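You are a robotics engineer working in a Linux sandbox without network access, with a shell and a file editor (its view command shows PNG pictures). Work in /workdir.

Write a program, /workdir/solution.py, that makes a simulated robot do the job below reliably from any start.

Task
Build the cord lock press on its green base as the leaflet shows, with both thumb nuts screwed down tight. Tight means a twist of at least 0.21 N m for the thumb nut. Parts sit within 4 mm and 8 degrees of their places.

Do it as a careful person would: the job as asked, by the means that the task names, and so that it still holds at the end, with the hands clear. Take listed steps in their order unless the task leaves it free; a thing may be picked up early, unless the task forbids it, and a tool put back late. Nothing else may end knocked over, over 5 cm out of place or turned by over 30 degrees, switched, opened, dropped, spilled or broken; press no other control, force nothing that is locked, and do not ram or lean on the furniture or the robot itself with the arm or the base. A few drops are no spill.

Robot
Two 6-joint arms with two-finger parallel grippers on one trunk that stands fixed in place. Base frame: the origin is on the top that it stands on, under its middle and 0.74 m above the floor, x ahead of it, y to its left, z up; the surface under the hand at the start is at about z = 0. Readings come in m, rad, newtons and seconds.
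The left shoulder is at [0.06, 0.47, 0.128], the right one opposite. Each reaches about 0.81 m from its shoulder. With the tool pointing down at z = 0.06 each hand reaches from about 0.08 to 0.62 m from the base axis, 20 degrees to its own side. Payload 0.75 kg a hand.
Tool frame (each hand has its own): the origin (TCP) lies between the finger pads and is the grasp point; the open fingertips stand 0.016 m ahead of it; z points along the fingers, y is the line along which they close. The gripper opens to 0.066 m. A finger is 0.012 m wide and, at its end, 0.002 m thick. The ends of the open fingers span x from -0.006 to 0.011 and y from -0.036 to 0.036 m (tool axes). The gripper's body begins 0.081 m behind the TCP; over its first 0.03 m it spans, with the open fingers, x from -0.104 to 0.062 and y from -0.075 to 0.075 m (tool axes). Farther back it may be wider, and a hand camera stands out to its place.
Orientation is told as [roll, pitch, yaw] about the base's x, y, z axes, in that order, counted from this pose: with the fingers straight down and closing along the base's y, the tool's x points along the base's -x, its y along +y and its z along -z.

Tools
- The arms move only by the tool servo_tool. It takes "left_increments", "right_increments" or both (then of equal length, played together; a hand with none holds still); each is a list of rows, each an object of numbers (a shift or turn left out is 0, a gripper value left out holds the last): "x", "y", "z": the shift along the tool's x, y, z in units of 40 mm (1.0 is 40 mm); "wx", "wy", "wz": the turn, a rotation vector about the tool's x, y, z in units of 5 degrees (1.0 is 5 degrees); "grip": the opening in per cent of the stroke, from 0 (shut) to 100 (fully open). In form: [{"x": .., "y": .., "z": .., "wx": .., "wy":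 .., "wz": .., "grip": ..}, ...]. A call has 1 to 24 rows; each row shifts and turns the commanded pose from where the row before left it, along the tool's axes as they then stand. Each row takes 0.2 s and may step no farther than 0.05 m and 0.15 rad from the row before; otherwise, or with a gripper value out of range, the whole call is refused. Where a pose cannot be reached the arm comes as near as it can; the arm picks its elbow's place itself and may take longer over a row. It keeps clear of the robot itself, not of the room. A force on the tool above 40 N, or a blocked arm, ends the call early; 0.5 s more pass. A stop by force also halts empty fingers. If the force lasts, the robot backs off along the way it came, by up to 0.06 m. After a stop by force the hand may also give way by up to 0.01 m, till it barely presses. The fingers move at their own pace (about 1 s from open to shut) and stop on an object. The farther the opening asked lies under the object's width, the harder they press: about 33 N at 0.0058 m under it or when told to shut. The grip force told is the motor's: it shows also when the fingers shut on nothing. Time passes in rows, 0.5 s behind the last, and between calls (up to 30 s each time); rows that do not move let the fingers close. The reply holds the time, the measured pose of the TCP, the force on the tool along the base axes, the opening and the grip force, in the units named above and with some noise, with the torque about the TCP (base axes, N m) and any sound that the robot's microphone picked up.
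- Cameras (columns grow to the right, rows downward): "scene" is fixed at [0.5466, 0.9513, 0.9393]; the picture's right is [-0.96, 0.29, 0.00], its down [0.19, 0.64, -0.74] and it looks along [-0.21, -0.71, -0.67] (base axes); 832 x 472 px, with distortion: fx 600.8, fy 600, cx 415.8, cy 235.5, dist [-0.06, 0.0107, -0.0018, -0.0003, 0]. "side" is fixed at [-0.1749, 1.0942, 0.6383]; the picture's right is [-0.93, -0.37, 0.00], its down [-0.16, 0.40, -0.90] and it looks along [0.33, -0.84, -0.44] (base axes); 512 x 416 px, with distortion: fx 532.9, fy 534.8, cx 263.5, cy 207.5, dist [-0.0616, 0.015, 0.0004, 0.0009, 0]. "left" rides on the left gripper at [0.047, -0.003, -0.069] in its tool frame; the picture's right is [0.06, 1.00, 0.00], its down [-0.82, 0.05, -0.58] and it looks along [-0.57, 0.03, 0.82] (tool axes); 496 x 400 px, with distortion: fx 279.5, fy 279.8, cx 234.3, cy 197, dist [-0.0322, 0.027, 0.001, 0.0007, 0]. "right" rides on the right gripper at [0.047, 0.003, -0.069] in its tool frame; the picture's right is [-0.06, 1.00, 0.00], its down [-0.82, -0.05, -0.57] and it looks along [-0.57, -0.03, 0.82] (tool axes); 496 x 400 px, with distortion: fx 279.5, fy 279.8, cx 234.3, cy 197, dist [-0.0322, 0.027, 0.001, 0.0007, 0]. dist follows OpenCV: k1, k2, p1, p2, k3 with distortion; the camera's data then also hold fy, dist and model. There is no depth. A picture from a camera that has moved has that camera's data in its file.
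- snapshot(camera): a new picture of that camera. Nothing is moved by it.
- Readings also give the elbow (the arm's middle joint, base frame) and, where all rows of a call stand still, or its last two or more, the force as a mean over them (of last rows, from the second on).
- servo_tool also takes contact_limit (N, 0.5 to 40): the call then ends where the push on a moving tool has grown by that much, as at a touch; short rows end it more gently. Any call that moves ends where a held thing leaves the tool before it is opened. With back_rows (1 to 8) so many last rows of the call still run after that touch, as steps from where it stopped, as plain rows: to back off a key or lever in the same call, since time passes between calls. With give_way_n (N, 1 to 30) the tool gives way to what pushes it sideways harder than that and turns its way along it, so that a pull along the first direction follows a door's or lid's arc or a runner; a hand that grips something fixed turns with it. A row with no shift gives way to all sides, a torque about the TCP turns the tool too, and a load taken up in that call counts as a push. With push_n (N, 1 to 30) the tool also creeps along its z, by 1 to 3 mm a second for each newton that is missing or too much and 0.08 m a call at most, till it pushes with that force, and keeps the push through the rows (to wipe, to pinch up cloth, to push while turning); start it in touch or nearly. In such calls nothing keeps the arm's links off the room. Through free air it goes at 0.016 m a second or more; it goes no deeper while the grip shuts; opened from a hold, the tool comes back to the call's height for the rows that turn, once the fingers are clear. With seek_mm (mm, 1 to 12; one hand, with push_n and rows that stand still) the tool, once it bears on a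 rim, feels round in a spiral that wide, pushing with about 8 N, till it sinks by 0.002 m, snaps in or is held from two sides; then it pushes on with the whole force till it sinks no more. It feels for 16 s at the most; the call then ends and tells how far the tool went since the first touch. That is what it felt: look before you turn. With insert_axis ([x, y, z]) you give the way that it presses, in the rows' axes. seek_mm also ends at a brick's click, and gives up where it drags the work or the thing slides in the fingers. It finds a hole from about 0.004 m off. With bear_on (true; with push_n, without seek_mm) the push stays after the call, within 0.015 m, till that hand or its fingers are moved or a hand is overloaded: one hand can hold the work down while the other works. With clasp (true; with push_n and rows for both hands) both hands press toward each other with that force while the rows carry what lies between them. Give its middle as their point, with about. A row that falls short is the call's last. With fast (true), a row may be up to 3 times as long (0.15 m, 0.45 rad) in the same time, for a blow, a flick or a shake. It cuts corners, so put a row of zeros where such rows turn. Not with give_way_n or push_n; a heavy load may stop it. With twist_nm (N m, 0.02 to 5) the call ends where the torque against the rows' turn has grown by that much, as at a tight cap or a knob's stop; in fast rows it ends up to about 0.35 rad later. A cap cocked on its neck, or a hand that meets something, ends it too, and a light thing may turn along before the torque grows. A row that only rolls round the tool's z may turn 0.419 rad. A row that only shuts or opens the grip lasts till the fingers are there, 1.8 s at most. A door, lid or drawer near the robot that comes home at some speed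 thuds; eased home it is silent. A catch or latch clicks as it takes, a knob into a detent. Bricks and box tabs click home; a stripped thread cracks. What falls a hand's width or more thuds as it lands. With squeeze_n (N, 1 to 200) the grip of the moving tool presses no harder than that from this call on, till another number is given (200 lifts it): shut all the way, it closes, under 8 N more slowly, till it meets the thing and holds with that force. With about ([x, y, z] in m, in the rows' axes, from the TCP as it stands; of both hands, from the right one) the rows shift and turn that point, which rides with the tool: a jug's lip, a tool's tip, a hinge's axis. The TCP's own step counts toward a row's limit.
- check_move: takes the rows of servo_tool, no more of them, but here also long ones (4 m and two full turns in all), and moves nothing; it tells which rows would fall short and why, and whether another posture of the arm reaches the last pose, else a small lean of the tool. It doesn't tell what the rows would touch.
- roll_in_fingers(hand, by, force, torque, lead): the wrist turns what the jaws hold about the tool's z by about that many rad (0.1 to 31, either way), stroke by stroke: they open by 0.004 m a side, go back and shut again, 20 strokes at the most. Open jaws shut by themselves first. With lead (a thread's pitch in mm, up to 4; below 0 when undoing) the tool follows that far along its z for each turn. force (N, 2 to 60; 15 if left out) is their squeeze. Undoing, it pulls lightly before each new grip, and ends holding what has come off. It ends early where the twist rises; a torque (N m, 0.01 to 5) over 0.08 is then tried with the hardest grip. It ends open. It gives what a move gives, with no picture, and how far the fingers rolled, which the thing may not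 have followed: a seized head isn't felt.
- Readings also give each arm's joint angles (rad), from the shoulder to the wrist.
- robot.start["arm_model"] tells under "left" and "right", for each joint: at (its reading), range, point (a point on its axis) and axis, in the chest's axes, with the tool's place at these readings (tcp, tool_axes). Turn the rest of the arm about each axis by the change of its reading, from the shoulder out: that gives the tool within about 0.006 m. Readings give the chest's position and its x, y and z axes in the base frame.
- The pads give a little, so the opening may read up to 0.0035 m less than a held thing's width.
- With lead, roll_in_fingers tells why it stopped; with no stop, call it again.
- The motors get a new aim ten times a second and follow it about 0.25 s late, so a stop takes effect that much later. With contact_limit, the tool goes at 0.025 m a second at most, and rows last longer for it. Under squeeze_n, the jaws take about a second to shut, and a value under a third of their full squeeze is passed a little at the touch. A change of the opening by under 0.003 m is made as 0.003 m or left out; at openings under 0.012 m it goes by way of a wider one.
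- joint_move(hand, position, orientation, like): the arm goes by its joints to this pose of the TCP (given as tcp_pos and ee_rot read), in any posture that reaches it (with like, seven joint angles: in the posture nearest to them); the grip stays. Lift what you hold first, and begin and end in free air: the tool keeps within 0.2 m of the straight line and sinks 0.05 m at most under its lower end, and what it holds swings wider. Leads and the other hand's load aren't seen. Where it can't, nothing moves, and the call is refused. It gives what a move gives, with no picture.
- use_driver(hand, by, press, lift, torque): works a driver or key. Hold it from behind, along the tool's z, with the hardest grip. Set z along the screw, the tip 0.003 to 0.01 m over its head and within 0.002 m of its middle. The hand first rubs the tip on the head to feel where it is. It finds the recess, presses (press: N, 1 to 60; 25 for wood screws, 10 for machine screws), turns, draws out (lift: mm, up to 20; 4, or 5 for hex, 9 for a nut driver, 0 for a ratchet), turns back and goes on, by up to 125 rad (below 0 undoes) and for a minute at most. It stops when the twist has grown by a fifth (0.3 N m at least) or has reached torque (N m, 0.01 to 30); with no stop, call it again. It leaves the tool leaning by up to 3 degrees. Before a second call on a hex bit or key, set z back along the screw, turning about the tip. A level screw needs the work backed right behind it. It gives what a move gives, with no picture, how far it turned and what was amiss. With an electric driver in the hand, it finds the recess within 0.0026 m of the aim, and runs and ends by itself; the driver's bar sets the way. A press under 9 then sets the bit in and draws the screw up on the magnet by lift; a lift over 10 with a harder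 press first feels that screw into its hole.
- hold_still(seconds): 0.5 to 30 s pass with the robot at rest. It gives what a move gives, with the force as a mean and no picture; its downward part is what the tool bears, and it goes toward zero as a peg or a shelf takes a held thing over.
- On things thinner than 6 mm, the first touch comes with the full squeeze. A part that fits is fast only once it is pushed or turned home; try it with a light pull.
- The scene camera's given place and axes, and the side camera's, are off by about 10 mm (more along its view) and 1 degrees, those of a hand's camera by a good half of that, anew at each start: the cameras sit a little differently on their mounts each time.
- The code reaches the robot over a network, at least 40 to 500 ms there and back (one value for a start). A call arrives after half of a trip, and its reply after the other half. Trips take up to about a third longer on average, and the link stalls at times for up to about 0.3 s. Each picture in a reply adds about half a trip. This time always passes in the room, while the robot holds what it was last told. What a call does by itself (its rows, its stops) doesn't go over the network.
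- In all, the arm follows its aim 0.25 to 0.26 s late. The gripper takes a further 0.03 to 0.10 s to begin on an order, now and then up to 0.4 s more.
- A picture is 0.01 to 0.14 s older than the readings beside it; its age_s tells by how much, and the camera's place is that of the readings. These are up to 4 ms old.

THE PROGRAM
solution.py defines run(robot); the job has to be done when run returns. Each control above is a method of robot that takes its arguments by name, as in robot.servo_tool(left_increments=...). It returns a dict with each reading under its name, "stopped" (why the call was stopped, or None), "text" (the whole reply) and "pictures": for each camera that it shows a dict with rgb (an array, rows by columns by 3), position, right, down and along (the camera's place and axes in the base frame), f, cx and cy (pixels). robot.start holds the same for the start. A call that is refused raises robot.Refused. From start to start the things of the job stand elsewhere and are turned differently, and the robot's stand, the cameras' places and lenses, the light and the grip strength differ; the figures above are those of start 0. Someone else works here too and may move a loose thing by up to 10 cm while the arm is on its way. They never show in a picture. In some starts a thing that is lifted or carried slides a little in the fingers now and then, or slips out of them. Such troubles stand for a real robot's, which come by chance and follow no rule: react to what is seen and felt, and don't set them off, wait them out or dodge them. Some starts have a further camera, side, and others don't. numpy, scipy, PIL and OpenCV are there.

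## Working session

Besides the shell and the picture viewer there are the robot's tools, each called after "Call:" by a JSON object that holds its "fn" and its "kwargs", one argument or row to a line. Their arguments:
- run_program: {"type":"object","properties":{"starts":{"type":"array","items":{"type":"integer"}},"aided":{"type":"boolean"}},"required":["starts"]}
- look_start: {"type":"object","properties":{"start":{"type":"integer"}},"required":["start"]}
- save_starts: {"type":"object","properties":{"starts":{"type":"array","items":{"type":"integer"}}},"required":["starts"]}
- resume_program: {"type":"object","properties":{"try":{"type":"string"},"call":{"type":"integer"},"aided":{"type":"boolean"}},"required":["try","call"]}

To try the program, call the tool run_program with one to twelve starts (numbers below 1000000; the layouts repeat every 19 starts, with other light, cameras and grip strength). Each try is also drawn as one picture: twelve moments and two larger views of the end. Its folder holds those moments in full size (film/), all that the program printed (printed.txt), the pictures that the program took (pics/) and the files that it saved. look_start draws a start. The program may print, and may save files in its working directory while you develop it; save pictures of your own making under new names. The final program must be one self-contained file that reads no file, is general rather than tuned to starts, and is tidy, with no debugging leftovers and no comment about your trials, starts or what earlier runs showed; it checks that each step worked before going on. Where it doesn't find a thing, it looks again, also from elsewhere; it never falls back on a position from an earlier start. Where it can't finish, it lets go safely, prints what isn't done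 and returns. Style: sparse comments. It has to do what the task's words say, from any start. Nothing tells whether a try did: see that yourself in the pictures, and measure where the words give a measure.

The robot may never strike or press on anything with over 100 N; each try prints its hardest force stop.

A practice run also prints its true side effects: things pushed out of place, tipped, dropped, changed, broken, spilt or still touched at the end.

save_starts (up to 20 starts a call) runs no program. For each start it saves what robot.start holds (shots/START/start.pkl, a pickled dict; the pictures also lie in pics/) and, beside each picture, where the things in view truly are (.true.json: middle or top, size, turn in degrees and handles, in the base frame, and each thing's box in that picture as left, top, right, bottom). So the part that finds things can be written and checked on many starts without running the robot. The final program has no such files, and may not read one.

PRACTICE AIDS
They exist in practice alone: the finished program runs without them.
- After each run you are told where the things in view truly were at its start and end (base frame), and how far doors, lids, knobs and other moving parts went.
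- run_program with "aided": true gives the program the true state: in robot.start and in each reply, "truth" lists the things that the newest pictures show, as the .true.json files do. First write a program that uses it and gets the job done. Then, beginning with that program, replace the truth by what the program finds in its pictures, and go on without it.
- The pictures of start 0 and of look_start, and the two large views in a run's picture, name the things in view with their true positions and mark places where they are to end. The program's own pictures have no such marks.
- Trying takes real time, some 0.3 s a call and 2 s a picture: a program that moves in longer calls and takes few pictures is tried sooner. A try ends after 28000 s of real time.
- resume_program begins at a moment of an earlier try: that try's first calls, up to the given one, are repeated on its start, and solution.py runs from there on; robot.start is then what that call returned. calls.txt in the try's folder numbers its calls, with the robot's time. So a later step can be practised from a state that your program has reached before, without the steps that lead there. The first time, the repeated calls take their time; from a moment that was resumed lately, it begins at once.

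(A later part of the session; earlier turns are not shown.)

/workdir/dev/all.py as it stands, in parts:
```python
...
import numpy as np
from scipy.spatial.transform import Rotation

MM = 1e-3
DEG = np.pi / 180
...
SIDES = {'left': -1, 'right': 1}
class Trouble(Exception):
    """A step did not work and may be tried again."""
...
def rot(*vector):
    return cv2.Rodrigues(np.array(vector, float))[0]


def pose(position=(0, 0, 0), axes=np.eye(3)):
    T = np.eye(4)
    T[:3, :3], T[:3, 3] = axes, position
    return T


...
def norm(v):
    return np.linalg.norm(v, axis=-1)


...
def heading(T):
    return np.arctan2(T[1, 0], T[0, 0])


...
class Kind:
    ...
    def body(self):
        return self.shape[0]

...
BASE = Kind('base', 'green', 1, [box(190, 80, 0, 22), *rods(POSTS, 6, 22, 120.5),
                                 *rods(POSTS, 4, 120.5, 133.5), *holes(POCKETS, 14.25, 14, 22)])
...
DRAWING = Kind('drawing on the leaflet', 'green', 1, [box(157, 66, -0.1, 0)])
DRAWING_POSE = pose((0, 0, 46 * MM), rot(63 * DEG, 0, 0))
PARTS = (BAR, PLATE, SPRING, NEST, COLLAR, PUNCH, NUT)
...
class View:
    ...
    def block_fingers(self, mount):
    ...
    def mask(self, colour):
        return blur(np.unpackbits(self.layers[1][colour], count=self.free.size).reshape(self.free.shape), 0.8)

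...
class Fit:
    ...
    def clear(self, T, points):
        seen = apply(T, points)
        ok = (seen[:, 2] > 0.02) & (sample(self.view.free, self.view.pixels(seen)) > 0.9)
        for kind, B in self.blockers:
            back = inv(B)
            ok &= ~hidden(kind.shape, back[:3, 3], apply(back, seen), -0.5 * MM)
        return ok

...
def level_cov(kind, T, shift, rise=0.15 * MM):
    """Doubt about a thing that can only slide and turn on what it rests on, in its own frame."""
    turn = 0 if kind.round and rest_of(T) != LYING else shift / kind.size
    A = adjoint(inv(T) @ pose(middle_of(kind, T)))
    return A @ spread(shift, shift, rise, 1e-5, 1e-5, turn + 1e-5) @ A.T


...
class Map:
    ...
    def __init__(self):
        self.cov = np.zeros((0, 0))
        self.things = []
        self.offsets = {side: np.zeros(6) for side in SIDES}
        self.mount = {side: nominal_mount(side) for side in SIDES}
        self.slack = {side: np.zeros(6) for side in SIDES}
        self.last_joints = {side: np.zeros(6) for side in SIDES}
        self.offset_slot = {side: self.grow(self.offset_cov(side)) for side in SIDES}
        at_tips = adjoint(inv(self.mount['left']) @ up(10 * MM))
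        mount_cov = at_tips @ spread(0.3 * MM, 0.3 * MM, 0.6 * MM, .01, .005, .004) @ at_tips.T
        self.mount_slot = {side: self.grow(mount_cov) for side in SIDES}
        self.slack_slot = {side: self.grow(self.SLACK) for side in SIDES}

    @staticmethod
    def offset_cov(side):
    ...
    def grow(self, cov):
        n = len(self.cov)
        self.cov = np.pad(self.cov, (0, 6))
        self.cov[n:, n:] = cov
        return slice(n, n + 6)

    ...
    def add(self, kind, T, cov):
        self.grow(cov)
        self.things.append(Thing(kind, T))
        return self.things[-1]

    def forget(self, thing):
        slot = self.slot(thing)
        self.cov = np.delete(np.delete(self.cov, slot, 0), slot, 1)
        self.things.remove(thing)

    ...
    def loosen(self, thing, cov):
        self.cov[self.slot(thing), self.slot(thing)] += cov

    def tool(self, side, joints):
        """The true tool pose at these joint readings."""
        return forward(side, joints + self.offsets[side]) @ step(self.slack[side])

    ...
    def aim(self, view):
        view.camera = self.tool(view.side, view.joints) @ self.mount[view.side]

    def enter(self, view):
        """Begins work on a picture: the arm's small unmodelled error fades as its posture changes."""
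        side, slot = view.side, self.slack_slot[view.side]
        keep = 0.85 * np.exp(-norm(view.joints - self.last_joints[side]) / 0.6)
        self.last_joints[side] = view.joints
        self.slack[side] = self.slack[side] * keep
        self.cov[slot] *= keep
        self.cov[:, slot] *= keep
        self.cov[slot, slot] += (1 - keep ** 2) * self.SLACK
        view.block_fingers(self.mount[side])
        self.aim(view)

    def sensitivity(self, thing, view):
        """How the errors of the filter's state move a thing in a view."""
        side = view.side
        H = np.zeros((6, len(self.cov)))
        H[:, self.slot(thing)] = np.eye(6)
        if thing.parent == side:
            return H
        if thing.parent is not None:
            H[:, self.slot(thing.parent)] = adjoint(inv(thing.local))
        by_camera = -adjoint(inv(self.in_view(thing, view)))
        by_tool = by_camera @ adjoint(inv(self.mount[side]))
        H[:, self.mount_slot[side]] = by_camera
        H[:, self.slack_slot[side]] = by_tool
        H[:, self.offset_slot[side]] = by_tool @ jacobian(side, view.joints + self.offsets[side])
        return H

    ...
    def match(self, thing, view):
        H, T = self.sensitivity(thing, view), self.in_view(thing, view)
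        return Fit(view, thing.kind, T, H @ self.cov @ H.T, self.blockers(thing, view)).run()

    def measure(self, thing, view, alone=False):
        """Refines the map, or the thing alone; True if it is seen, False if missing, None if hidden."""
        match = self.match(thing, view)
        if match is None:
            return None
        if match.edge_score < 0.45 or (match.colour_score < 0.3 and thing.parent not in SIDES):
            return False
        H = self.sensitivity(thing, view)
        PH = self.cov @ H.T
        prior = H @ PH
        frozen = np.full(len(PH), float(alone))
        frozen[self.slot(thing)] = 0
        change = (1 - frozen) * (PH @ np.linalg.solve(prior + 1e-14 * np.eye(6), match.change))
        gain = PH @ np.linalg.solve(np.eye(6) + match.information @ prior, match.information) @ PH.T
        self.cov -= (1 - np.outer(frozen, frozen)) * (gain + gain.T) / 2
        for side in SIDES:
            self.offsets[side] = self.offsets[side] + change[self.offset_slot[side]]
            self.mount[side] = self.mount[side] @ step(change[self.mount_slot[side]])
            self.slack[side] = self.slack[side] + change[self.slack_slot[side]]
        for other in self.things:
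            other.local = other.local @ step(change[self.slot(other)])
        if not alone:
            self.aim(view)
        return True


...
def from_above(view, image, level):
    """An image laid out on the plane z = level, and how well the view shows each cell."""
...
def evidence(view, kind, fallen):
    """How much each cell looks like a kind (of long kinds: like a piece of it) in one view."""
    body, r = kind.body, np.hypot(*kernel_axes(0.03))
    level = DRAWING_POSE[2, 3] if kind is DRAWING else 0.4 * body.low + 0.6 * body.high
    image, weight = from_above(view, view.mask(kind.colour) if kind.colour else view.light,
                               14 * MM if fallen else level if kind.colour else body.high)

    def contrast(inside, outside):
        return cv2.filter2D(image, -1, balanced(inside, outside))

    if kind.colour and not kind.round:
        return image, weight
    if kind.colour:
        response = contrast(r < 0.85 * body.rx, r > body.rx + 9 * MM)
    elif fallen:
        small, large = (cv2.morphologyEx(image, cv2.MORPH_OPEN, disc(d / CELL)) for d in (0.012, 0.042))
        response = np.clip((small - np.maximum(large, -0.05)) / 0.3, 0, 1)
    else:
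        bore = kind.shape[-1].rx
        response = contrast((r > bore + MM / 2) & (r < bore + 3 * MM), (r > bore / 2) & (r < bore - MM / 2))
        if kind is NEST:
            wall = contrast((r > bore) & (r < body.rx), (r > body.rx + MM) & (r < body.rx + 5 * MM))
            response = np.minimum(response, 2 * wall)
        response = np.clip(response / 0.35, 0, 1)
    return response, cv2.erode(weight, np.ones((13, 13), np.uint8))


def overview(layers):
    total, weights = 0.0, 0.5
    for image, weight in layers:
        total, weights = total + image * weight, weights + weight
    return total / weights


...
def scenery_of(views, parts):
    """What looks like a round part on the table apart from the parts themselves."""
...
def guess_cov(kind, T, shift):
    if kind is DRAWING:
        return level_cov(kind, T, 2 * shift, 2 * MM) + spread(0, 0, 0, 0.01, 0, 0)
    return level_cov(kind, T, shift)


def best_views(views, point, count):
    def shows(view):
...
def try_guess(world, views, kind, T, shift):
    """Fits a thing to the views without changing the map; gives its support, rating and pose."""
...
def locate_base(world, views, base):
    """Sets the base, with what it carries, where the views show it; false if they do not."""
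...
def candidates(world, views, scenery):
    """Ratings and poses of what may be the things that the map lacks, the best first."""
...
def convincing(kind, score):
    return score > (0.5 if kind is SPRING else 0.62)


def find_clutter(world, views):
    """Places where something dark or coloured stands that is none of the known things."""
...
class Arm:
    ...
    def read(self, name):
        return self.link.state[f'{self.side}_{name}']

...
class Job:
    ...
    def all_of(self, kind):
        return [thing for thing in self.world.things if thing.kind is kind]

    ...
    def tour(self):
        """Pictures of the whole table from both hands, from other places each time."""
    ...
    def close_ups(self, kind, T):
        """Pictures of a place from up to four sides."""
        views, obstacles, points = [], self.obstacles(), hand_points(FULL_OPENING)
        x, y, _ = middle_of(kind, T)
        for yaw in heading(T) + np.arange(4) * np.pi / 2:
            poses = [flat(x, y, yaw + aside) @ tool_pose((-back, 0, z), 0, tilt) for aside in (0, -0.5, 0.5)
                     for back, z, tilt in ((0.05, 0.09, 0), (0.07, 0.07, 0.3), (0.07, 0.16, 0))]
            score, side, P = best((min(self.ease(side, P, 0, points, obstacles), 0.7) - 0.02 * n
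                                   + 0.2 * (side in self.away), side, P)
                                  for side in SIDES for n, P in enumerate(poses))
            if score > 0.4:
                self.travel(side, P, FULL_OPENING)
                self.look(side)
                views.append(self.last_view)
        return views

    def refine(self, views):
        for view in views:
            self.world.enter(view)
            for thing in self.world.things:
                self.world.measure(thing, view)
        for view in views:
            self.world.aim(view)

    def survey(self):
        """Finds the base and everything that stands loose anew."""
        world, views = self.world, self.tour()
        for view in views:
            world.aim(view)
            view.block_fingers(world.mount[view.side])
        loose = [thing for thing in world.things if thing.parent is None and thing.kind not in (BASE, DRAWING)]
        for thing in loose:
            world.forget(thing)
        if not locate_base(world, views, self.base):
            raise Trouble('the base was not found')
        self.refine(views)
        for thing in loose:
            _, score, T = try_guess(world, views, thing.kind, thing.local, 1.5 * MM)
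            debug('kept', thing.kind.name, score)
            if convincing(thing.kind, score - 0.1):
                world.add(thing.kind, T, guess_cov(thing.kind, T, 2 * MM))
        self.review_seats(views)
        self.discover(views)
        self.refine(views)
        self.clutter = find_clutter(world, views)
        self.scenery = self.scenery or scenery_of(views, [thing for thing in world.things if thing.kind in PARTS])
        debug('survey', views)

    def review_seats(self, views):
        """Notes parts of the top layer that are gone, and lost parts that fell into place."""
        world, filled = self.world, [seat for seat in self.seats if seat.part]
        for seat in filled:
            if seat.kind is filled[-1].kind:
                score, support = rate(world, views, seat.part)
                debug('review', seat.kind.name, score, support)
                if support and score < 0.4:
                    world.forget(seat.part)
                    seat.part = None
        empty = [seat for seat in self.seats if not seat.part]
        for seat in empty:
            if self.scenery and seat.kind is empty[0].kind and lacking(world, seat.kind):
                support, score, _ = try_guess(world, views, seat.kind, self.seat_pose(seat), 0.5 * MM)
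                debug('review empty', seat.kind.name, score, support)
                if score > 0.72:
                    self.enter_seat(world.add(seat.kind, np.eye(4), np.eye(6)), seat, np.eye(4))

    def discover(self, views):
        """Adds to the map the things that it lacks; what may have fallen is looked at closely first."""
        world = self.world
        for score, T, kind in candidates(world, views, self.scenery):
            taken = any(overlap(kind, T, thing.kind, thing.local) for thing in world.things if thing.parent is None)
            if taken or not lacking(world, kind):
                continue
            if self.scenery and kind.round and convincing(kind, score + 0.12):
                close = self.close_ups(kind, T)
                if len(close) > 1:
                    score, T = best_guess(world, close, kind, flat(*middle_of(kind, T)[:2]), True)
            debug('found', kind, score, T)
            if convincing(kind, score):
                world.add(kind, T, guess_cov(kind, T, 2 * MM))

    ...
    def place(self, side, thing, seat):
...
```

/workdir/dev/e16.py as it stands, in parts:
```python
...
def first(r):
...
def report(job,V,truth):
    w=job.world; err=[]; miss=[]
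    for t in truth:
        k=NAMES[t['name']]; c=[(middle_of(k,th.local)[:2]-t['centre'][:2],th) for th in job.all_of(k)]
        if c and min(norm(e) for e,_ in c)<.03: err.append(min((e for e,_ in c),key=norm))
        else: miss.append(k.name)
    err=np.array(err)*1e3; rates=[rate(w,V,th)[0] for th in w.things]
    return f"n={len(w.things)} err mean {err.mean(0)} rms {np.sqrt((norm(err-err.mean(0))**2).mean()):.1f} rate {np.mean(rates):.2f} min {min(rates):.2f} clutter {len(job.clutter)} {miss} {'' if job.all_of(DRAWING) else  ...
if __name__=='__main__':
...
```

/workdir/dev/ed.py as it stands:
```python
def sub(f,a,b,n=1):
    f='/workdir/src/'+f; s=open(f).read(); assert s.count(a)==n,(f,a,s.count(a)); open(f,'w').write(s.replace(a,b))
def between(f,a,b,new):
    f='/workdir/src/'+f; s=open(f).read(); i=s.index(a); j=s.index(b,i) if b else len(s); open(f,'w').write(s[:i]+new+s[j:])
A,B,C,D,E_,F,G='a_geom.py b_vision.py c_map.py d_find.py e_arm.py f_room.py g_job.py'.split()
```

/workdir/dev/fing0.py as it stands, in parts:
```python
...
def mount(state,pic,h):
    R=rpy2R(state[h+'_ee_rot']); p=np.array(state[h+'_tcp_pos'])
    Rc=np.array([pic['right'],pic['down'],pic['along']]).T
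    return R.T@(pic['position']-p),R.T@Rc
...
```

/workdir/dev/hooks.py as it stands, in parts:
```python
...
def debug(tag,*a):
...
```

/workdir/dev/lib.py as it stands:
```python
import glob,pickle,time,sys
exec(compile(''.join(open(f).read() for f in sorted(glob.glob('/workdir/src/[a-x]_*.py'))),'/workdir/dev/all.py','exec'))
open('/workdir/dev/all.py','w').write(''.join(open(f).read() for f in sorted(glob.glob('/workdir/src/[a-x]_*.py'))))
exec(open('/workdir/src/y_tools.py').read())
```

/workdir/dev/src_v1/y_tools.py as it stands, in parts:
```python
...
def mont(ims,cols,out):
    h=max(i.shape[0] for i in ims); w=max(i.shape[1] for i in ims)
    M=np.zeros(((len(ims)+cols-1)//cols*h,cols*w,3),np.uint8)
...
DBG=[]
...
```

View /workdir/dev/v.png

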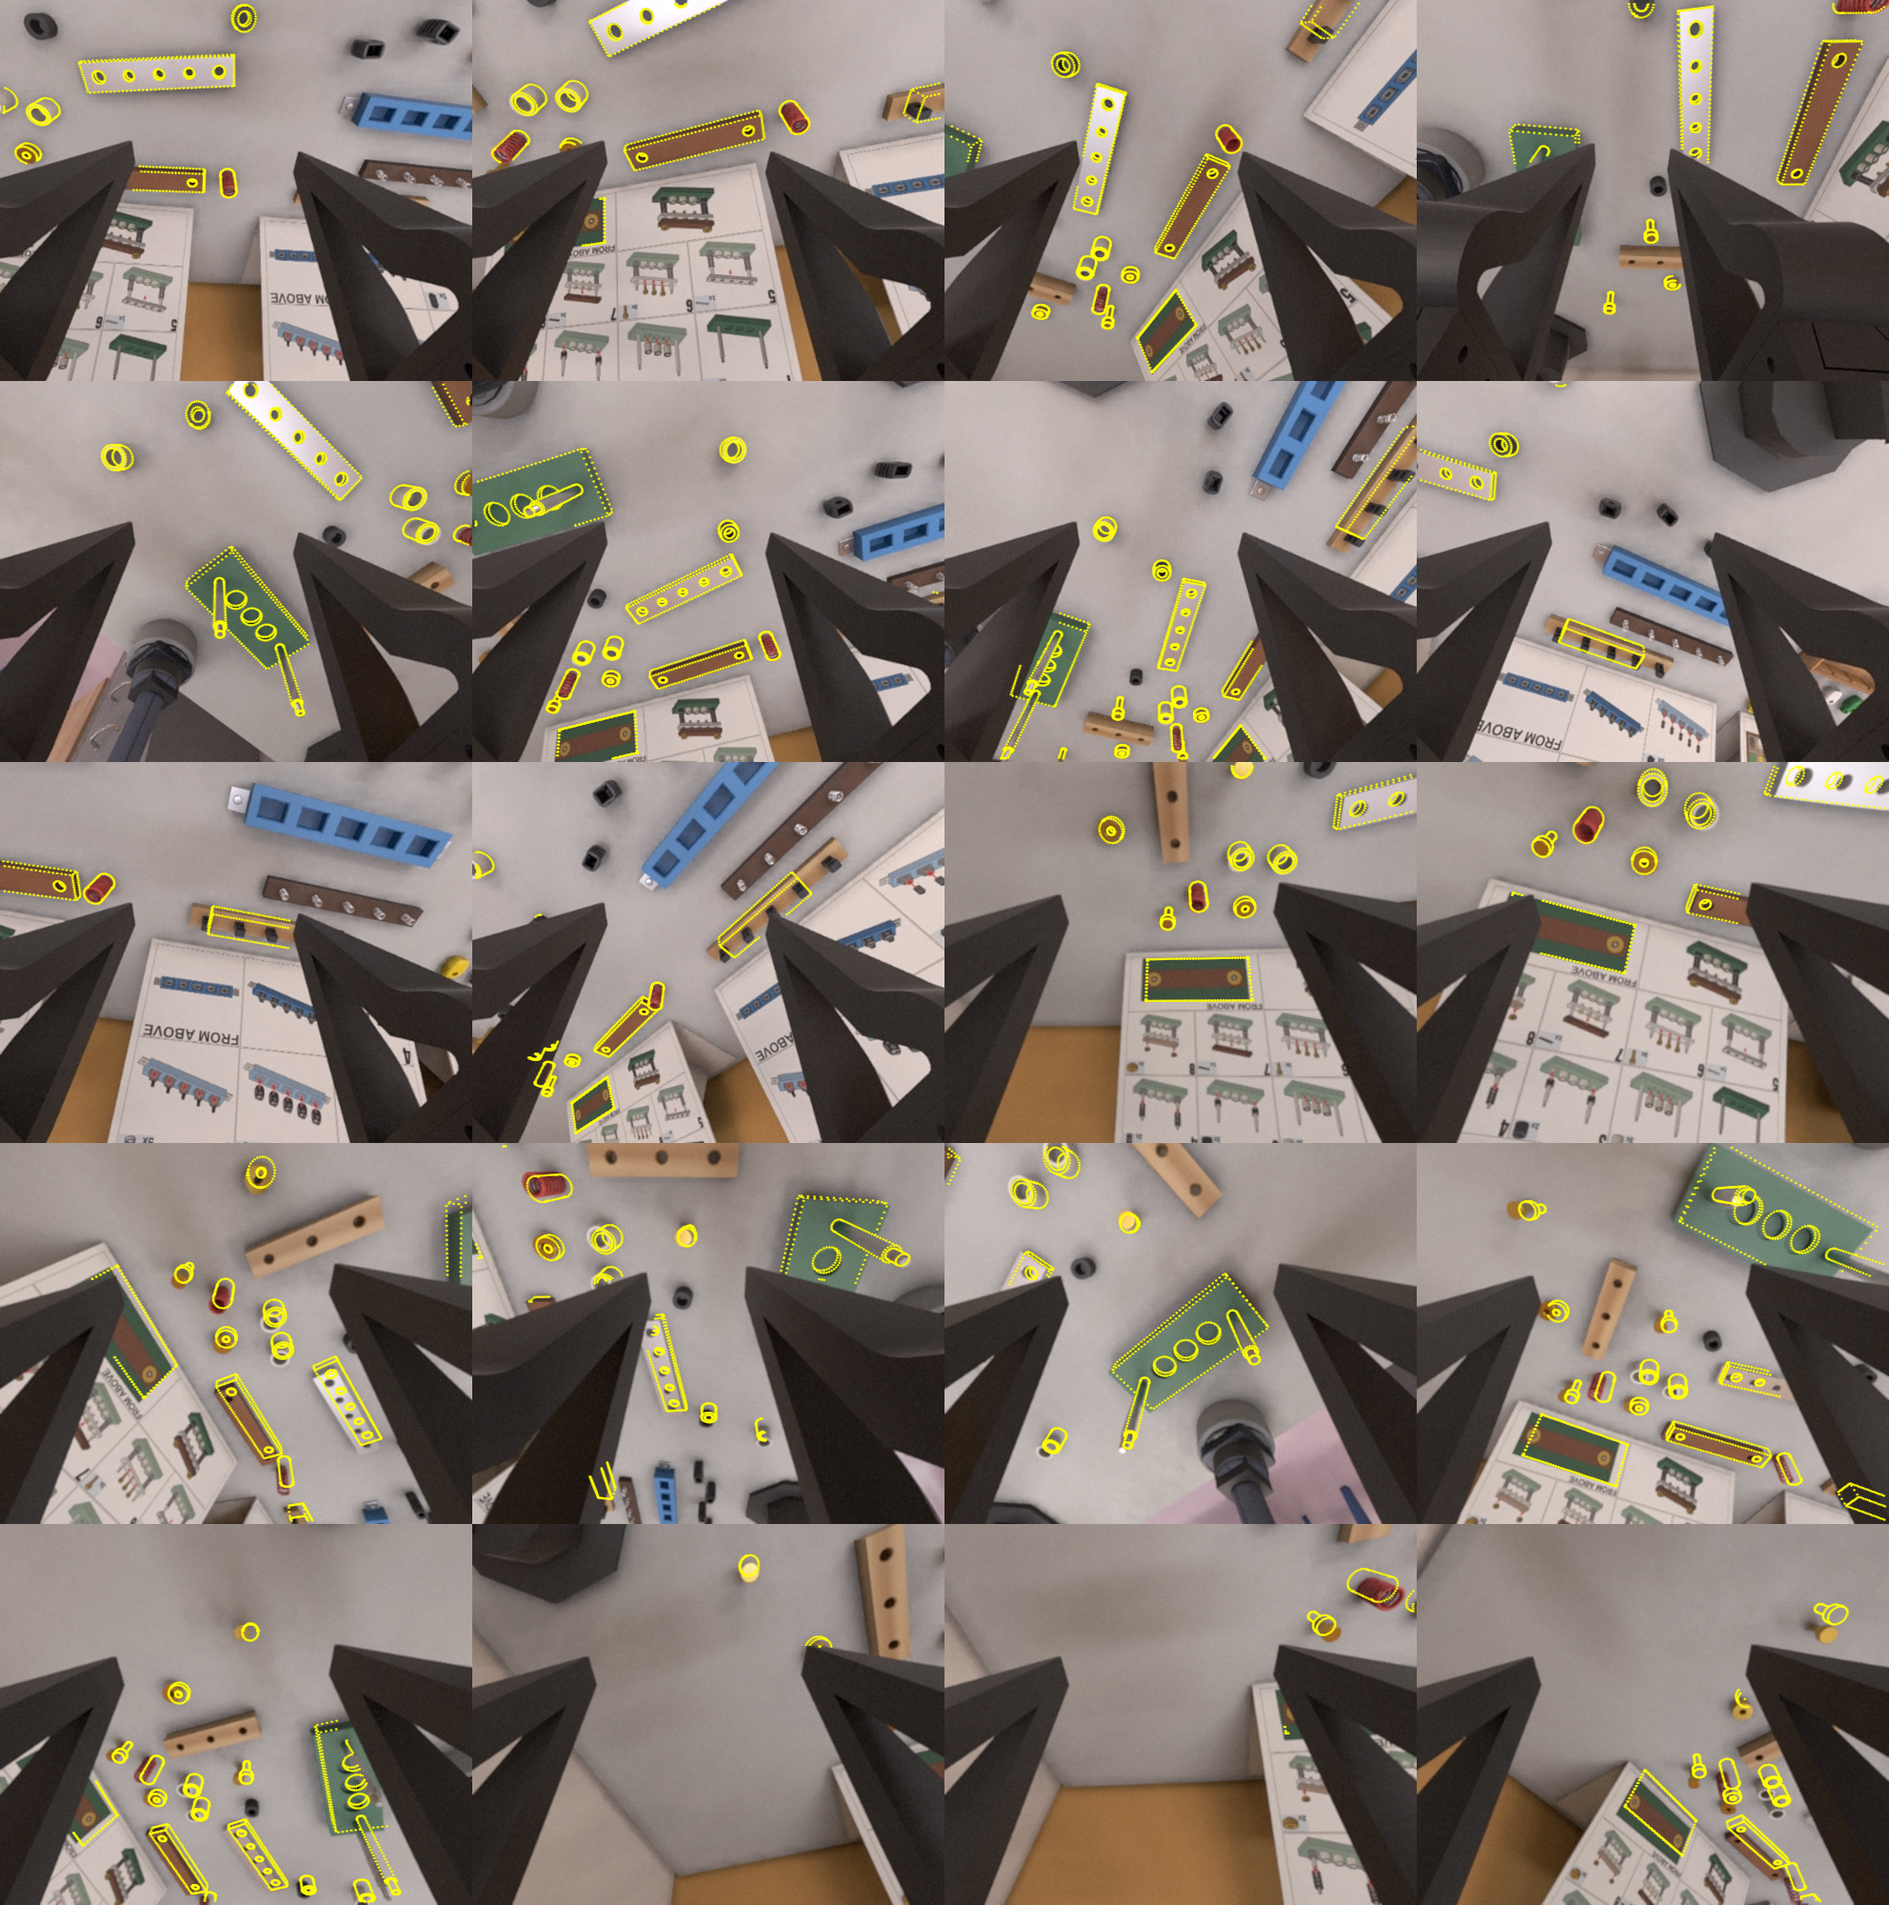

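```bash
cd /workdir/dev; export OMP_NUM_THREADS=1; python - <<'E'
s=open('e16.py').read()
s=s.replace("""    return f"n=""","""    q=[]
    for side in SIDES:
        M=[m for v in V if v.side==side for th in w.things for m in [w.match(th,v)] if m]; q.append(sum(m.edge_score*m.length for m in M)/sum(m.length for m in M))
    return f"q={np.array(q)} n=""")
open('e16.py','w').write(s)
E
L=$(cd ../runs; ls -d 0{14,15,16,17,18,20}_* | while read d; do [ -f $d/rec.pkl ] && grep -q "fingers [0-9]" $d/log.txt && echo $d; done); echo $L > surveys.txt; cat surveys.txt; (python e16.py $(echo $L | tr ' ' '\n' | awk 'NR%2') > /tmp/a.txt 2>&1 & python e16.py $(echo $L | tr ' ' '\n' | awk 'NR%2==0') > /tmp/b.txt 2>&1; wait); sort /tmp/a.txt /tmp/b.txt | cut -c1-200
```

```text
016_start0 016_start1 016_start3 016_start5 016_start6 016_start7 017_start10 017_start11 017_start12 017_start13 017_start14 017_start15 018_start16 018_start17 018_start18 018_start21 020_start19 020_start20 020_start22 020_start23 020_start24 020_start25
016_start0 q=[0.87 0.89] n=16 err mean [-0.91  0.53] rms 0.9 rate 0.93 min 0.88 clutter 1715 [] NODRAWING 32s
016_start1 q=[0.9  0.89] n=16 err mean [-1.91  2.21] rms 2.4 rate 0.93 min 0.84 clutter 1536 [] NODRAWING 33s
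016_start3 q=[0.67 0.82] n=17 err mean [-5.16 -1.69] rms 1.9 rate 0.80 min 0.49 clutter 1577 []  34s
016_start5 q=[0.8  0.62] n=17 err mean [ 3.54 -2.08] rms 0.6 rate 0.77 min 0.51 clutter 1554 []  37s
016_start6 q=[0.86 0.87] n=17 err mean [-0.48  0.86] rms 0.7 rate 0.91 min 0.85 clutter 1375 []  38s
016_start7 q=[0.74 0.87] n=17 err mean [-2.27  0.09] rms 1.0 rate 0.88 min 0.80 clutter 1439 []  36s
017_start10 q=[0.73 0.83] n=17 err mean [-2.89  6.77] rms 1.3 rate 0.84 min 0.64 clutter 1626 []  43s
017_start11 q=[0.84 0.9 ] n=16 err mean [ 0.16 -3.77] rms 2.2 rate 0.93 min 0.83 clutter 1788 [] NODRAWING 36s
017_start12 q=[0.85 0.84] n=17 err mean [-5.84 -1.45] rms 0.7 rate 0.90 min 0.79 clutter 1508 []  42s
017_start13 q=[0.89 0.88] n=16 err mean [-3.46  0.33] rms 1.6 rate 0.92 min 0.86 clutter 1869 [] NODRAWING 47s
017_start14 q=[0.76 0.85] n=16 err mean [-1.16 -1.55] rms 2.3 rate 0.88 min 0.77 clutter 2043 [] NODRAWING 44s
017_start15 q=[0.9  0.82] n=16 err mean [4.57 0.89] rms 1.3 rate 0.88 min 0.64 clutter 1612 [] NODRAWING 42s
018_start16 q=[0.78 0.87] n=16 err mean [-1.54  1.42] rms 0.7 rate 0.89 min 0.77 clutter 1519 [] NODRAWING 36s
018_start17 q=[0.84 0.84] n=17 err mean [-1.6  -0.48] rms 0.7 rate 0.91 min 0.83 clutter 1679 []  38s
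018_start18 q=[0.86 0.88] n=17 err mean [-0.75  1.94] rms 0.8 rate 0.90 min 0.82 clutter 1451 []  41s
018_start21 q=[0.88 0.84] n=17 err mean [-3.74 -0.02] rms 0.5 rate 0.91 min 0.78 clutter 1593 []  43s
020_start19 q=[0.89 0.9 ] n=16 err mean [-0.76  0.14] rms 0.8 rate 0.95 min 0.89 clutter 1626 [] NODRAWING 37s
020_start20 q=[0.86 0.83] n=16 err mean [-2.35  2.16] rms 2.4 rate 0.90 min 0.80 clutter 1598 [] NODRAWING 39s
020_start22 q=[0.78 0.86] n=17 err mean [-4.74 -1.34] rms 1.7 rate 0.85 min 0.62 clutter 1716 []  38s
020_start23 q=[0.84 0.52] n=16 err mean [-14.31  -4.94] rms 4.5 rate 0.75 min 0.41 clutter 1362 ['collar', 'holder']  44s
020_start24 q=[0.9  0.81] n=17 err mean [ 2.86 -4.22] rms 0.6 rate 0.90 min 0.76 clutter 1565 []  37s
020_start25 q=[0.87 0.82] n=17 err mean [-0.81  1.43] rms 0.8 rate 0.89 min 0.82 clutter 1305 []  42s
```

```bash
cd /workdir/dev; export OMP_NUM_THREADS=1; cat > e17.py <<'E'
from e16 import *
def refine(job,views,order=True):
    w=job.world
    def merit(v):
        return sum(m.length*m.edge_score**2*max(m.colour_score,0) for th in w.things if not th.kind.round for m in [w.match(th,v)] if m)
    for view in sorted(views,key=merit,reverse=True):
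        w.enter(view)
        for thing in sorted(w.things,key=lambda t:-t.kind.size): w.measure(thing,view)
    for view in views: w.aim(view)
def q(job,V):
    w=job.world; out=[]
    for side in SIDES:
        M=[m for v in V if v.side==side for th in w.things for m in [w.match(th,v)] if m]; out.append(sum(m.edge_score*m.length for m in M)/sum(m.length for m in M))
    return np.array(out)
for r in sys.argv[1:]:
    job,V,truth=first(r); w=job.world; cov0=w.cov.copy()
    for v in V: w.aim(v); v.block_fingers(w.mount[v.side])
    locate_base(w,V,job.base); refine(job,V); job.discover(V); print(r,'disc',q(job,V),end=' ')
    import copy
    state=copy.deepcopy((w.cov,w.offsets,w.mount,w.slack,[t.local for t in w.things]))
    def restore():
        w.cov,w.offsets,w.mount,w.slack,L=copy.deepcopy(state)
        for t,T in zip(w.things,L): t.local=T
        for v in V: w.aim(v)
    refine(job,V); print('V1',q(job,V),end=' ')
    restore()
    for t in w.things[1:]: w.loosen(t,guess_cov(t.kind,t.local,.008))
    refine(job,V); print('V2',q(job,V),end=' ')
    for _ in range(1):
        w.cov[:]=0; w.cov[:36,:36]=cov0[:36,:36]*.25
        for t in w.things: w.loosen(t,guess_cov(t.kind,t.local,.005))
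        refine(job,V); print('V3',report(job,V,truth),flush=True)
E
(python e17.py 016_start3 016_start5 016_start7 017_start10 017_start14 > /tmp/a.txt 2>&1 & python e17.py 020_start23 020_start22 020_start24 018_start16 020_start20 > /tmp/b.txt 2>&1; wait); sort /tmp/a.txt /tmp/b.txt | cut -c1-220
```

```text
016_start3 disc [0.89 0.9 ] V1 [0.85 0.82] V2 [0.85 0.87] V3 q=[0.86 0.8 ] n=17 err mean [-5.64 -2.17] rms 2.1 rate 0.85 min 0.67 clutter 0 [] 
016_start5 disc [0.89 0.92] V1 [0.62 0.74] V2 [0.62 0.77] V3 q=[0.61 0.8 ] n=17 err mean [ 3.12 -1.01] rms 0.6 rate 0.73 min 0.54 clutter 0 [] 
016_start7 disc [0.87 0.91] V1 [0.83 0.89] V2 [0.84 0.89] V3 q=[0.84 0.88] n=17 err mean [-2.3   0.18] rms 1.3 rate 0.92 min 0.81 clutter 0 [] 
017_start10 disc [0.87 0.9 ] V1 [0.85 0.88] V2 [0.86 0.88] V3 q=[0.86 0.89] n=17 err mean [-4.07  7.4 ] rms 1.9 rate 0.92 min 0.83 clutter 0 [] 
017_start14 disc [0.85 0.85] V1 [0.75 0.83] V2 [0.75 0.84] V3 q=[0.77 0.84] n=17 err mean [-1.72 -2.37] rms 2.6 rate 0.86 min 0.78 clutter 0 [] 
018_start16 disc [0.87 0.87] V1 [0.69 0.87] V2 [0.7  0.87] V3 q=[0.71 0.87] n=16 err mean [-1.03  1.  ] rms 0.8 rate 0.83 min 0.52 clutter 0 [] NODRAWING
020_start20 disc [0.88 0.87] V1 [0.85 0.85] V2 [0.85 0.85] V3 q=[0.85 0.86] n=16 err mean [-2.34  2.68] rms 2.5 rate 0.90 min 0.81 clutter 0 [] NODRAWING
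020_start22 disc [0.89 0.93] V1 [0.75 0.83] V2 [0.7  0.84] V3 q=[0.78 0.82] n=17 err mean [-5.34 -1.44] rms 1.7 rate 0.83 min 0.60 clutter 0 [] 
020_start23 disc [0.88 0.81] V1 [0.88 0.69] V2 [0.88 0.66] V3 q=[0.87 0.85] n=16 err mean [-0.56 -2.15] rms 0.8 rate 0.89 min 0.76 clutter 0 [] NODRAWING
020_start24 disc [0.94 0.91] V1 [0.7  0.62] V2 [0.72 0.59] V3 q=[0.75 0.62] n=17 err mean [ 2.82 -2.82] rms 0.5 rate 0.76 min 0.45 clutter 0 [] 
```

```bash
cd /workdir/dev; export OMP_NUM_THREADS=1; python - <<'E'
s=open('e17.py').read()
s=s.replace("""    for view in views: w.aim(view)
def q""","""        view.slack=w.slack[view.side]
    for side in SIDES:
        sl=w.slack_slot[side]; w.cov[sl]=0; w.cov[:,sl]=0; w.cov[sl,sl]=w.SLACK; w.slack[side]=np.zeros(6)
    for view in views: w.aim(view)
def q""")
s=s.replace("reverse=True):","reverse=True) if order else views:")
s=s.replace("""    return np.array(out)
""","""    return np.array(out),np.array([np.sqrt(np.mean([v.slack**2 for v in V if v.side==s])) for s in SIDES])*1e3
""").replace("q(job,V),end","*q(job,V),end").replace("print(r,'disc',*q(job,V),end=' ')","print(r,end=' ')")
s=s.replace("    refine(job,V); print('V1'","    refine(job,V,False); print('V0',*q(job,V),end=' '); restore()\n    refine(job,V); print('V1'")
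s=s.replace("report(job,V,truth)","*q(job,V),report(job,V,truth)[14:70]")
open('e17.py','w').write(s)
E
(python e17.py 016_start3 016_start5 016_start7 017_start10 017_start14 > /tmp/a.txt 2>&1 & python e17.py 020_start23 020_start22 020_start24 018_start16 020_start20 > /tmp/b.txt 2>&1; wait); sort /tmp/a.txt /tmp/b.txt | cut -c1-220
```

```text
016_start3 V0 [0.89 0.9 ] [0.88 1.09] V1 [0.88 0.9 ] [1.12 0.87] V2 [0.89 0.9 ] [1.09 0.82] V3 [0.89 0.9 ] [0.95 0.78] n=17 err mean [-5.64 -2.19] rms 2.1 rate 0.92 min 0.84 c
016_start5 V0 [0.89 0.88] [0.89 1.06] V1 [0.86 0.9 ] [1.15 0.91] V2 [0.86 0.9 ] [1.18 0.87] V3 [0.86 0.9 ] [1.1  0.69] n=17 err mean [ 3.15 -1.05] rms 0.6 rate 0.90 min 0.77 c
016_start7 V0 [0.87 0.88] [0.81 0.67] V1 [0.86 0.9 ] [1.11 0.82] V2 [0.86 0.9 ] [1.1  0.85] V3 [0.86 0.89] [1.03 0.76] n=17 err mean [-2.27  0.24] rms 1.3 rate 0.93 min 0.84 c
017_start10 V0 [0.87 0.89] [1.04 1.15] V1 [0.87 0.89] [0.97 0.83] V2 [0.87 0.89] [0.85 0.82] V3 [0.87 0.89] [0.73 0.77] n=17 err mean [-4.08  7.42] rms 1.9 rate 0.93 min 0.84 c
017_start14 V0 [0.83 0.88] [0.88 0.8 ] V1 [0.83 0.88] [1.01 0.64] V2 [0.83 0.88] [0.97 0.62] V3 [0.83 0.88] [0.79 0.61] n=16 err mean [-1.36 -2.28] rms 2.5 rate 0.91 min 0.80 c
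018_start16 V0 [0.87 0.88] [1.   0.73] V1 [0.86 0.88] [1.07 0.7 ] V2 [0.86 0.87] [1.06 0.7 ] V3 [0.86 0.88] [1.04 0.65] n=16 err mean [-0.99  1.03] rms 0.8 rate 0.91 min 0.83 c
020_start20 V0 [0.89 0.87] [0.56 0.7 ] V1 [0.88 0.87] [0.58 0.68] V2 [0.88 0.87] [0.57 0.69] V3 [0.88 0.87] [0.51 0.62] n=16 err mean [-2.38  2.62] rms 2.5 rate 0.92 min 0.83 c
020_start22 V0 [0.88 0.9 ] [1.06 1.02] V1 [0.88 0.89] [1.05 1.02] V2 [0.88 0.89] [0.98 0.92] V3 [0.88 0.9 ] [0.97 0.87] n=17 err mean [-5.09 -2.09] rms 1.9 rate 0.93 min 0.86 c
020_start23 V0 [0.87 0.84] [0.55 1.76] V1 [0.88 0.74] [0.5  1.62] V2 [0.88 0.71] [0.47 1.25] V3 [0.88 0.86] [0.63 0.82] n=16 err mean [-0.54 -2.12] rms 0.8 rate 0.91 min 0.83 c
020_start24 V0 [0.93 0.89] [0.82 1.09] V1 [0.93 0.89] [1.07 0.96] V2 [0.93 0.89] [1.07 0.96] V3 [0.93 0.9 ] [1.01 0.99] n=16 err mean [ 3.08 -1.43] rms 0.5 rate 0.94 min 0.86 c
```

```bash
cd /workdir/dev; export OMP_NUM_THREADS=1; python - <<'E'
from ed import *
sub(A,"from scipy.spatial","from scipy.linalg import block_diag\nfrom scipy.spatial")
sub(C,"""        self.slack_slot = {side: self.grow(self.SLACK) for side in SIDES}
""","""        self.slack_slot = {side: self.grow(self.SLACK) for side in SIDES}
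        self.first_cov = self.cov.copy()
""")
sub(C,"""    def tool(self, side, joints):""",'''    def reopen(self):
        """Gives up the filter's certainty, so that a wrong fit can be undone."""
        blocks = [self.cov[self.slot(thing), self.slot(thing)]
                  + (thing.parent is None) * level_cov(thing.kind, thing.local, 5 * MM) for thing in self.things]
        self.cov = block_diag(self.first_cov / 4, *blocks)

    def tool(self, side, joints):''')
between(C,"    def enter(self, view):","    def sensitivity",'''    def fade(self, side, keep):
        slot = self.slack_slot[side]
        self.slack[side] = self.slack[side] * keep
        self.cov[slot] *= keep
        self.cov[:, slot] *= keep
        self.cov[slot, slot] += (1 - keep ** 2) * self.SLACK

    def enter(self, view):
        """Begins work on a picture: the arm's small unmodelled error fades as its posture changes."""
        self.fade(view.side, 0.85 * np.exp(-norm(view.joints - self.last_joints[view.side]) / 0.6))
        self.last_joints[view.side] = view.joints
        view.block_fingers(self.mount[view.side])
        self.aim(view)

    def ready(self, views):
        """Sets up pictures from many postures for use side by side."""
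        for side in SIDES:
            self.fade(side, 0.0)
        for view in views:
            view.block_fingers(self.mount[view.side])
            self.aim(view)

    def refine(self, views):
        """Measures all things in all views, the most telling first."""
        def merit(view):
            matches = [self.match(thing, view) for thing in self.things if not thing.kind.round]
            return sum(m.length * m.edge_score ** 2 * max(m.colour_score, 0) for m in matches if m)

        for view in sorted(views, key=merit, reverse=True):
            self.enter(view)
            for thing in sorted(self.things, key=lambda thing: -thing.kind.size):
                self.measure(thing, view)
        self.ready(views)

''')
between(G,"    def refine(self, views):","    def review_seats",'''    def survey(self):
        """Finds the base and everything that stands loose anew."""
        views = self.tour()
        for _ in range(1 if self.scenery else 2):
            self.recognise(views)
            self.review_seats(views)
            self.discover(views)
            self.world.refine(views)
        self.clutter = find_clutter(self.world, views)
        parts = [thing for thing in self.world.things if thing.kind in PARTS]
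        self.scenery = self.scenery or scenery_of(views, parts)
        debug('survey', views)

    def recognise(self, views):
        """Keeps in the map what the views still show in its place."""
        world = self.world
        world.ready(views)
        loose = [thing for thing in world.things if thing.parent is None and thing.kind not in (BASE, DRAWING)]
        for thing in loose:
            world.forget(thing)
        if not locate_base(world, views, self.base):
            raise Trouble('the base was not found')
        world.refine(views)
        for thing in loose:
            _, score, T = try_guess(world, views, thing.kind, thing.local, 1.5 * MM)
            debug('kept', thing.kind.name, score)
            if convincing(thing.kind, score - 0.1):
                world.add(thing.kind, T, guess_cov(thing.kind, T, 2 * MM))
        world.reopen()
        world.refine(views)

''')
sub(G,"""                views.append(self.last_view)
        return views""","""                views.append(self.last_view)
        self.world.ready(views)
        return views""")
sub(G,"""        world = self.world
        for score, T, kind in candidates(""","""        world = self.world
        for score, T, kind in candidates(""")
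E
cat > e18.py <<'E'
from e16 import *
for r in sys.argv[1:]:
    job,V,truth=first(r); DBG.clear(); job.survey(); print(r,report(job,V,truth))
    seen=set()
    for a in DBG:
        if a[0]=='rated' and a[1] is DRAWING:
            sp,sc,T=a[3][0]; print('   hint',a[2][:3,3]*1e3,'%.0f'%(heading(a[2])/DEG),'->',T[:3,3]*1e3,T[:3,2],'%.2f'%sc)
E
(python e18.py 020_start19 020_start23  > /tmp/a.txt 2>&1 & python e18.py 020_start20 017_start13 > /tmp/b.txt 2>&1; wait); cat /tmp/a.txt /tmp/b.txt | cut -c1-160
```

```text
020_start19 q=[0.9  0.91] n=16 err mean [-0.79 -0.  ] rms 0.9 rate 0.95 min 0.89 clutter 1621 [] NODRAWING
   hint [525.  -10.5  46. ] -90 -> [534.72 -11.04  46.16] [-0.89  0.03  0.45] 0.44
   hint [522.   31.5  46. ] -90 -> [533.03  21.72  47.55] [-0.89  0.03  0.46] 0.43
   hint [444.    4.5  46. ] -90 -> [438.03   2.6   46.03] [-0.89  0.03  0.45] 0.42
   hint [522.  -52.5  46. ] -90 -> [532.66 -49.46  46.98] [-0.89  0.03  0.45] 0.43
   hint [525.  -10.5  46. ] -90 -> [534.65 -11.23  46.14] [-0.89  0.03  0.45] 0.45
   hint [444.  -3.  46.] -90 -> [439.4   -6.25  41.27] [-0.89  0.03  0.46] 0.47
   hint [522.   31.5  46. ] -90 -> [533.1   21.44  47.2 ] [-0.89  0.03  0.46] 0.41
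   hint [522.  -52.5  46. ] -90 -> [533.37 -49.71  47.09] [-0.89  0.03  0.45] 0.43
020_start23 q=[0.86 0.86] n=17 err mean [ 0.04 -1.26] rms 1.0 rate 0.91 min 0.82 clutter 1455 [] 
   hint [ 589.5 -154.5   46. ] -90 -> [ 609.57 -150.41   47.81] [-0.89  0.    0.45] 0.45
   hint [ 520.5 -159.    46. ] -90 -> [ 541.28 -157.33   53.47] [-0.88  0.    0.47] 0.94
   hint [ 601.5 -114.    46. ] -90 -> [ 611.07 -126.8    46.53] [-0.89  0.    0.46] 0.36
   hint [ 601.5 -195.    46. ] -90 -> [ 574.69 -191.58   37.77] [-0.89  0.    0.46] 0.49
020_start20 q=[0.88 0.87] n=16 err mean [-2.3   2.69] rms 2.5 rate 0.92 min 0.81 clutter 1605 [] NODRAWING
   hint [ 570.  -136.5   46. ] -90 -> [ 586.99 -134.99   47.64] [-0.89  0.08  0.45] 0.48
   hint [571.5 -94.5  46. ] -90 -> [ 588.53 -103.58   46.96] [-0.89  0.09  0.45] 0.46
   hint [ 489. -135.   46.] -90 -> [ 484.13 -137.44   45.04] [-0.88  0.1   0.46] 0.27
   hint [ 568.5 -178.5   46. ] -90 -> [ 580.38 -175.01   47.21] [-0.89  0.1   0.45] 0.42
   hint [ 570.  -136.5   46. ] -90 -> [ 587.3  -134.51   47.71] [-0.89  0.08  0.45] 0.48
   hint [571.5 -94.5  46. ] -90 -> [ 589.8  -100.07   47.1 ] [-0.89  0.09  0.45] 0.42
   hint [ 490.5 -135.    46. ] -90 -> [ 484.76 -137.36   44.7 ] [-0.88  0.09  0.46] 0.26
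   hint [ 568.5 -178.5   46. ] -90 -> [ 580.11 -174.53   47.25] [-0.89  0.1   0.45] 0.43
017_start13 q=[0.89 0.91] n=17 err mean [-3.25 -0.35] rms 1.9 rate 0.93 min 0.87 clutter 1668 [] 
   hint [ 594. -243.   46.] -90 -> [ 610.76 -246.51   47.1 ] [-0.89  0.    0.45] 0.39
   hint [ 522.  -238.5   46. ] -90 -> [ 543.45 -240.01   59.35] [-0.88  0.01  0.47] 0.89
   hint [ 606.  -202.5   46. ] -90 -> [ 619.21 -214.48   45.98] [-0.89  0.01  0.45] 0.43
   hint [ 592.5 -285.    46. ] -90 -> [ 611.59 -277.45   47.6 ] [-0.89  0.01  0.45] 0.30
```

```bash
cd /workdir/dev; export OMP_NUM_THREADS=1; cat > e19.py <<'E'
from e16 import *
ims=[]
for r in sys.argv[1:]:
    job,V,truth=first(r); job.recognise(V)
    L=[overview(from_above(v,v.mask(c),z) for v in V) for c,z in (('brown',.055),('green',.055),('green',.046))]
    ims.append((np.dstack([L[0]*0,L[1],L[0]])[250:480,150:620]*255).astype(np.uint8))
mont([cv2.resize(i,None,fx=1.3,fy=1.3) for i in ims],2,'v.png')
E
python e19.py 020_start19 020_start20 020_start23 017_start13
```

```text
(no output)
```

View /workdir/dev/v.png

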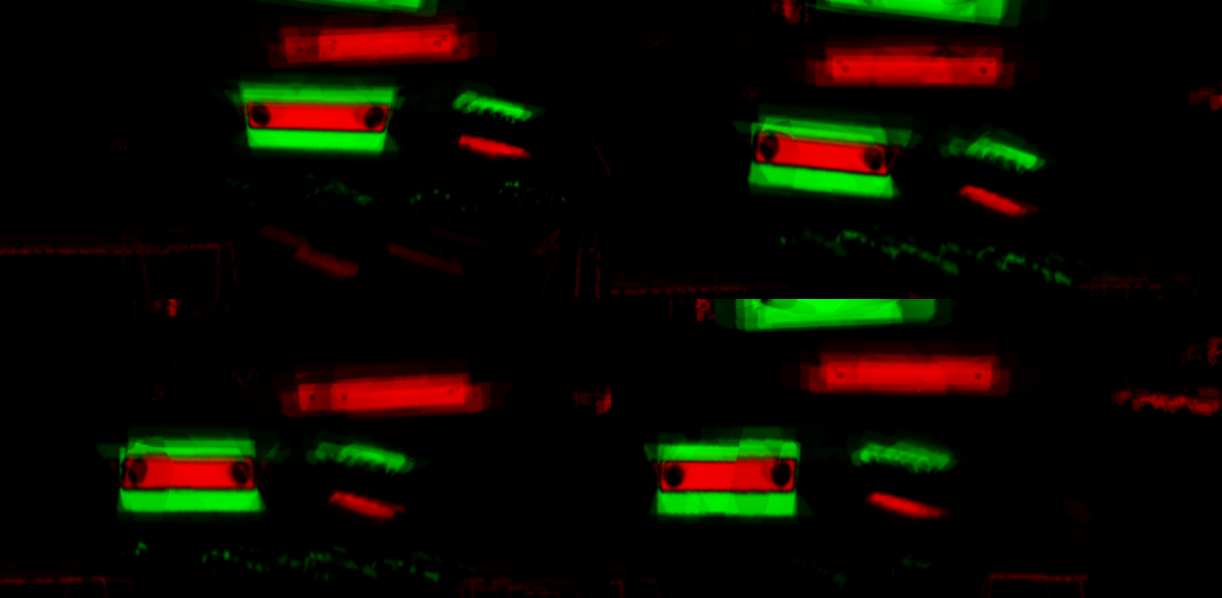

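```bash
cd /workdir/dev; export OMP_NUM_THREADS=1; python - <<'E'
from ed import *
between(D,"    level = DRAWING_POSE[2, 3] if","    def contrast","""    if kind is DRAWING:
        return from_above(view, view.mask('green') + view.mask('brown'), DRAWING_POSE[2, 3])
    level = 14 * MM if fallen else 0.4 * body.low + 0.6 * body.high if kind.colour else body.high
    image, weight = from_above(view, view.mask(kind.colour) if kind.colour else view.light, level)

""")
sub(B,"pose((0, 0, 46 * MM), rot(63 * DEG, 0, 0))","pose((0, 0, 54 * MM), rot(61 * DEG, 0, 0))")
s=open('e16.py').read().replace("""{'' if job.all_of(DRAWING) else 'NODRAWING'}""","""{[(t.local[:3,3]*1e3,np.arccos(t.local[2,2])//DEG) for t in job.all_of(DRAWING)]}""")
open('e16.py','w').write(s)
E
L=$(cat surveys.txt); (python e16.py $(echo $L | tr ' ' '\n' | awk 'NR%2') > /tmp/a.txt 2>&1 & python e16.py $(echo $L | tr ' ' '\n' | awk 'NR%2==0') > /tmp/b.txt 2>&1; wait); sort /tmp/a.txt /tmp/b.txt | sed 's/array//;s/np.float64//' | cut -c1-200
```

```text
Still running in the background as job /tmp/bash_jobs.1000/60f029d2d14d (pid 6326).
```

```bash
cd /workdir/runs; f() { grep -v "route\|  at \|trim" $1/log.txt | awk -v a=$2 -v b=$3 '{n=substr($1,2)+0} n>=a && n<=b' | cut -c1-${4:-200}; }; f 020_start19 1012 1027; echo; f 020_start20 1095 1106; echo; f 020_start25 1112 1124; echo; f 020_start19 628 640; f 020_start24 672 683
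```

```text
[1014] look nut=True [328.28  86.86 123.09] T[0.328, 0.086, 0.131] -152.0 0 missing: []
[1021] look nut=True [329.44  86.83 122.89] T[0.328, 0.086, 0.131] -152.0 0 missing: []
[1024] stop the left arm stopped in row 24 (left hand): the held thing left the tool; the commanded pose is now the measured one
[1024] stroke 2.3792 -0.0891 0.0978 0.1227
[1027] look nut=False [329.49  86.84 122.43] T[0.352, 0.09, 0.131] 167.0 0 missing: ['nut', 'base', 'bar']
[1027] TROUBLE the nut is not between the fingers

[1095] twist 0.2485 0.027 0.0207
[1096] twist 0.1886 0.0269 0.0197
[1097] twist 0.1262 0.0265 0.016
[1098] twist 0.0962 0.0262 0.017
[1099] twist 0.1917 0.026 0.02
[1100] twist 0.2294 0.0258 0.021
[1101] twist 0.3302 0.0258 0.0236
[1102] twist 0.3369 0.026 0.027
[1103] stop the left arm stopped in row 21 (left hand): the held thing left the tool; the commanded pose is now the measured one
[1103] stroke 2.5339 -0.0294 0.0903 0.1208
[1106] look nut=False [338.14  46.5  120.51] T[0.361, 0.044, 0.129] -156.0 0 missing: ['nut', 'base', 'bar']
[1106] TROUBLE the nut is not between the fingers

[1112] twist 0.0904 0.0264 0.0124
[1113] twist 0.1047 0.0261 0.0144
[1114] twist 0.1994 0.0258 0.0163
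[1115] twist 0.2374 0.0258 0.0163
[1116] twist 0.2979 0.0258 0.0175
[1117] twist 0.3017 0.0258 0.0202
[1118] twist 0.2982 0.0258 0.0213
[1119] twist 0.1789 0.0255 0.0138
[1120] twist 0.196 0.0252 0.0162
[1121] stop the left arm stopped in row 10 (left hand): the held thing left the tool; the commanded pose is now the measured one
[1121] stroke 1.4768 -0.021 0.0673 0.1206
[1124] look nut=False [341.77  35.07 120.61] T[0.356, 0.037, 0.128] 21.0 0 missing: ['nut', 'base', 'bar', 'plate']
[1124] TROUBLE the nut is not between the fingers

[636] look punch=True hand [-17.85   0.16  40.17] axis [ 32.05  -0.1  -47.49] missing: []
[640] look punch=False [313.7   15.44  70.25] T[0.315, 0.015, 0.089] -152.0 0 base=True [313.7   15.44   0.25] 82.2 T[0.314, 0.015, 0.067] 82.0 0 missing: ['punch', 'punch']
[640] SEATED punch [0. 0. 0. 0. 0. 0.]
[640] TROUBLE the punch did not stay in its place
[679] look punch=True hand [-19.71   0.08  40.16] axis [ 33.55   0.16 -46.44] missing: []
[683] look punch=False [248.64  -8.46  70.33] T[0.242, -0.007, 0.089] -68.0 0 base=True [248.64  -8.46   0.33] -4.1 T[0.243, -0.006, 0.067] 176.0 0 missing: ['punch']
[683] SEATED punch [0. 0. 0. 0. 0. 0.]
[683] TROUBLE the punch did not stay in its place
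```

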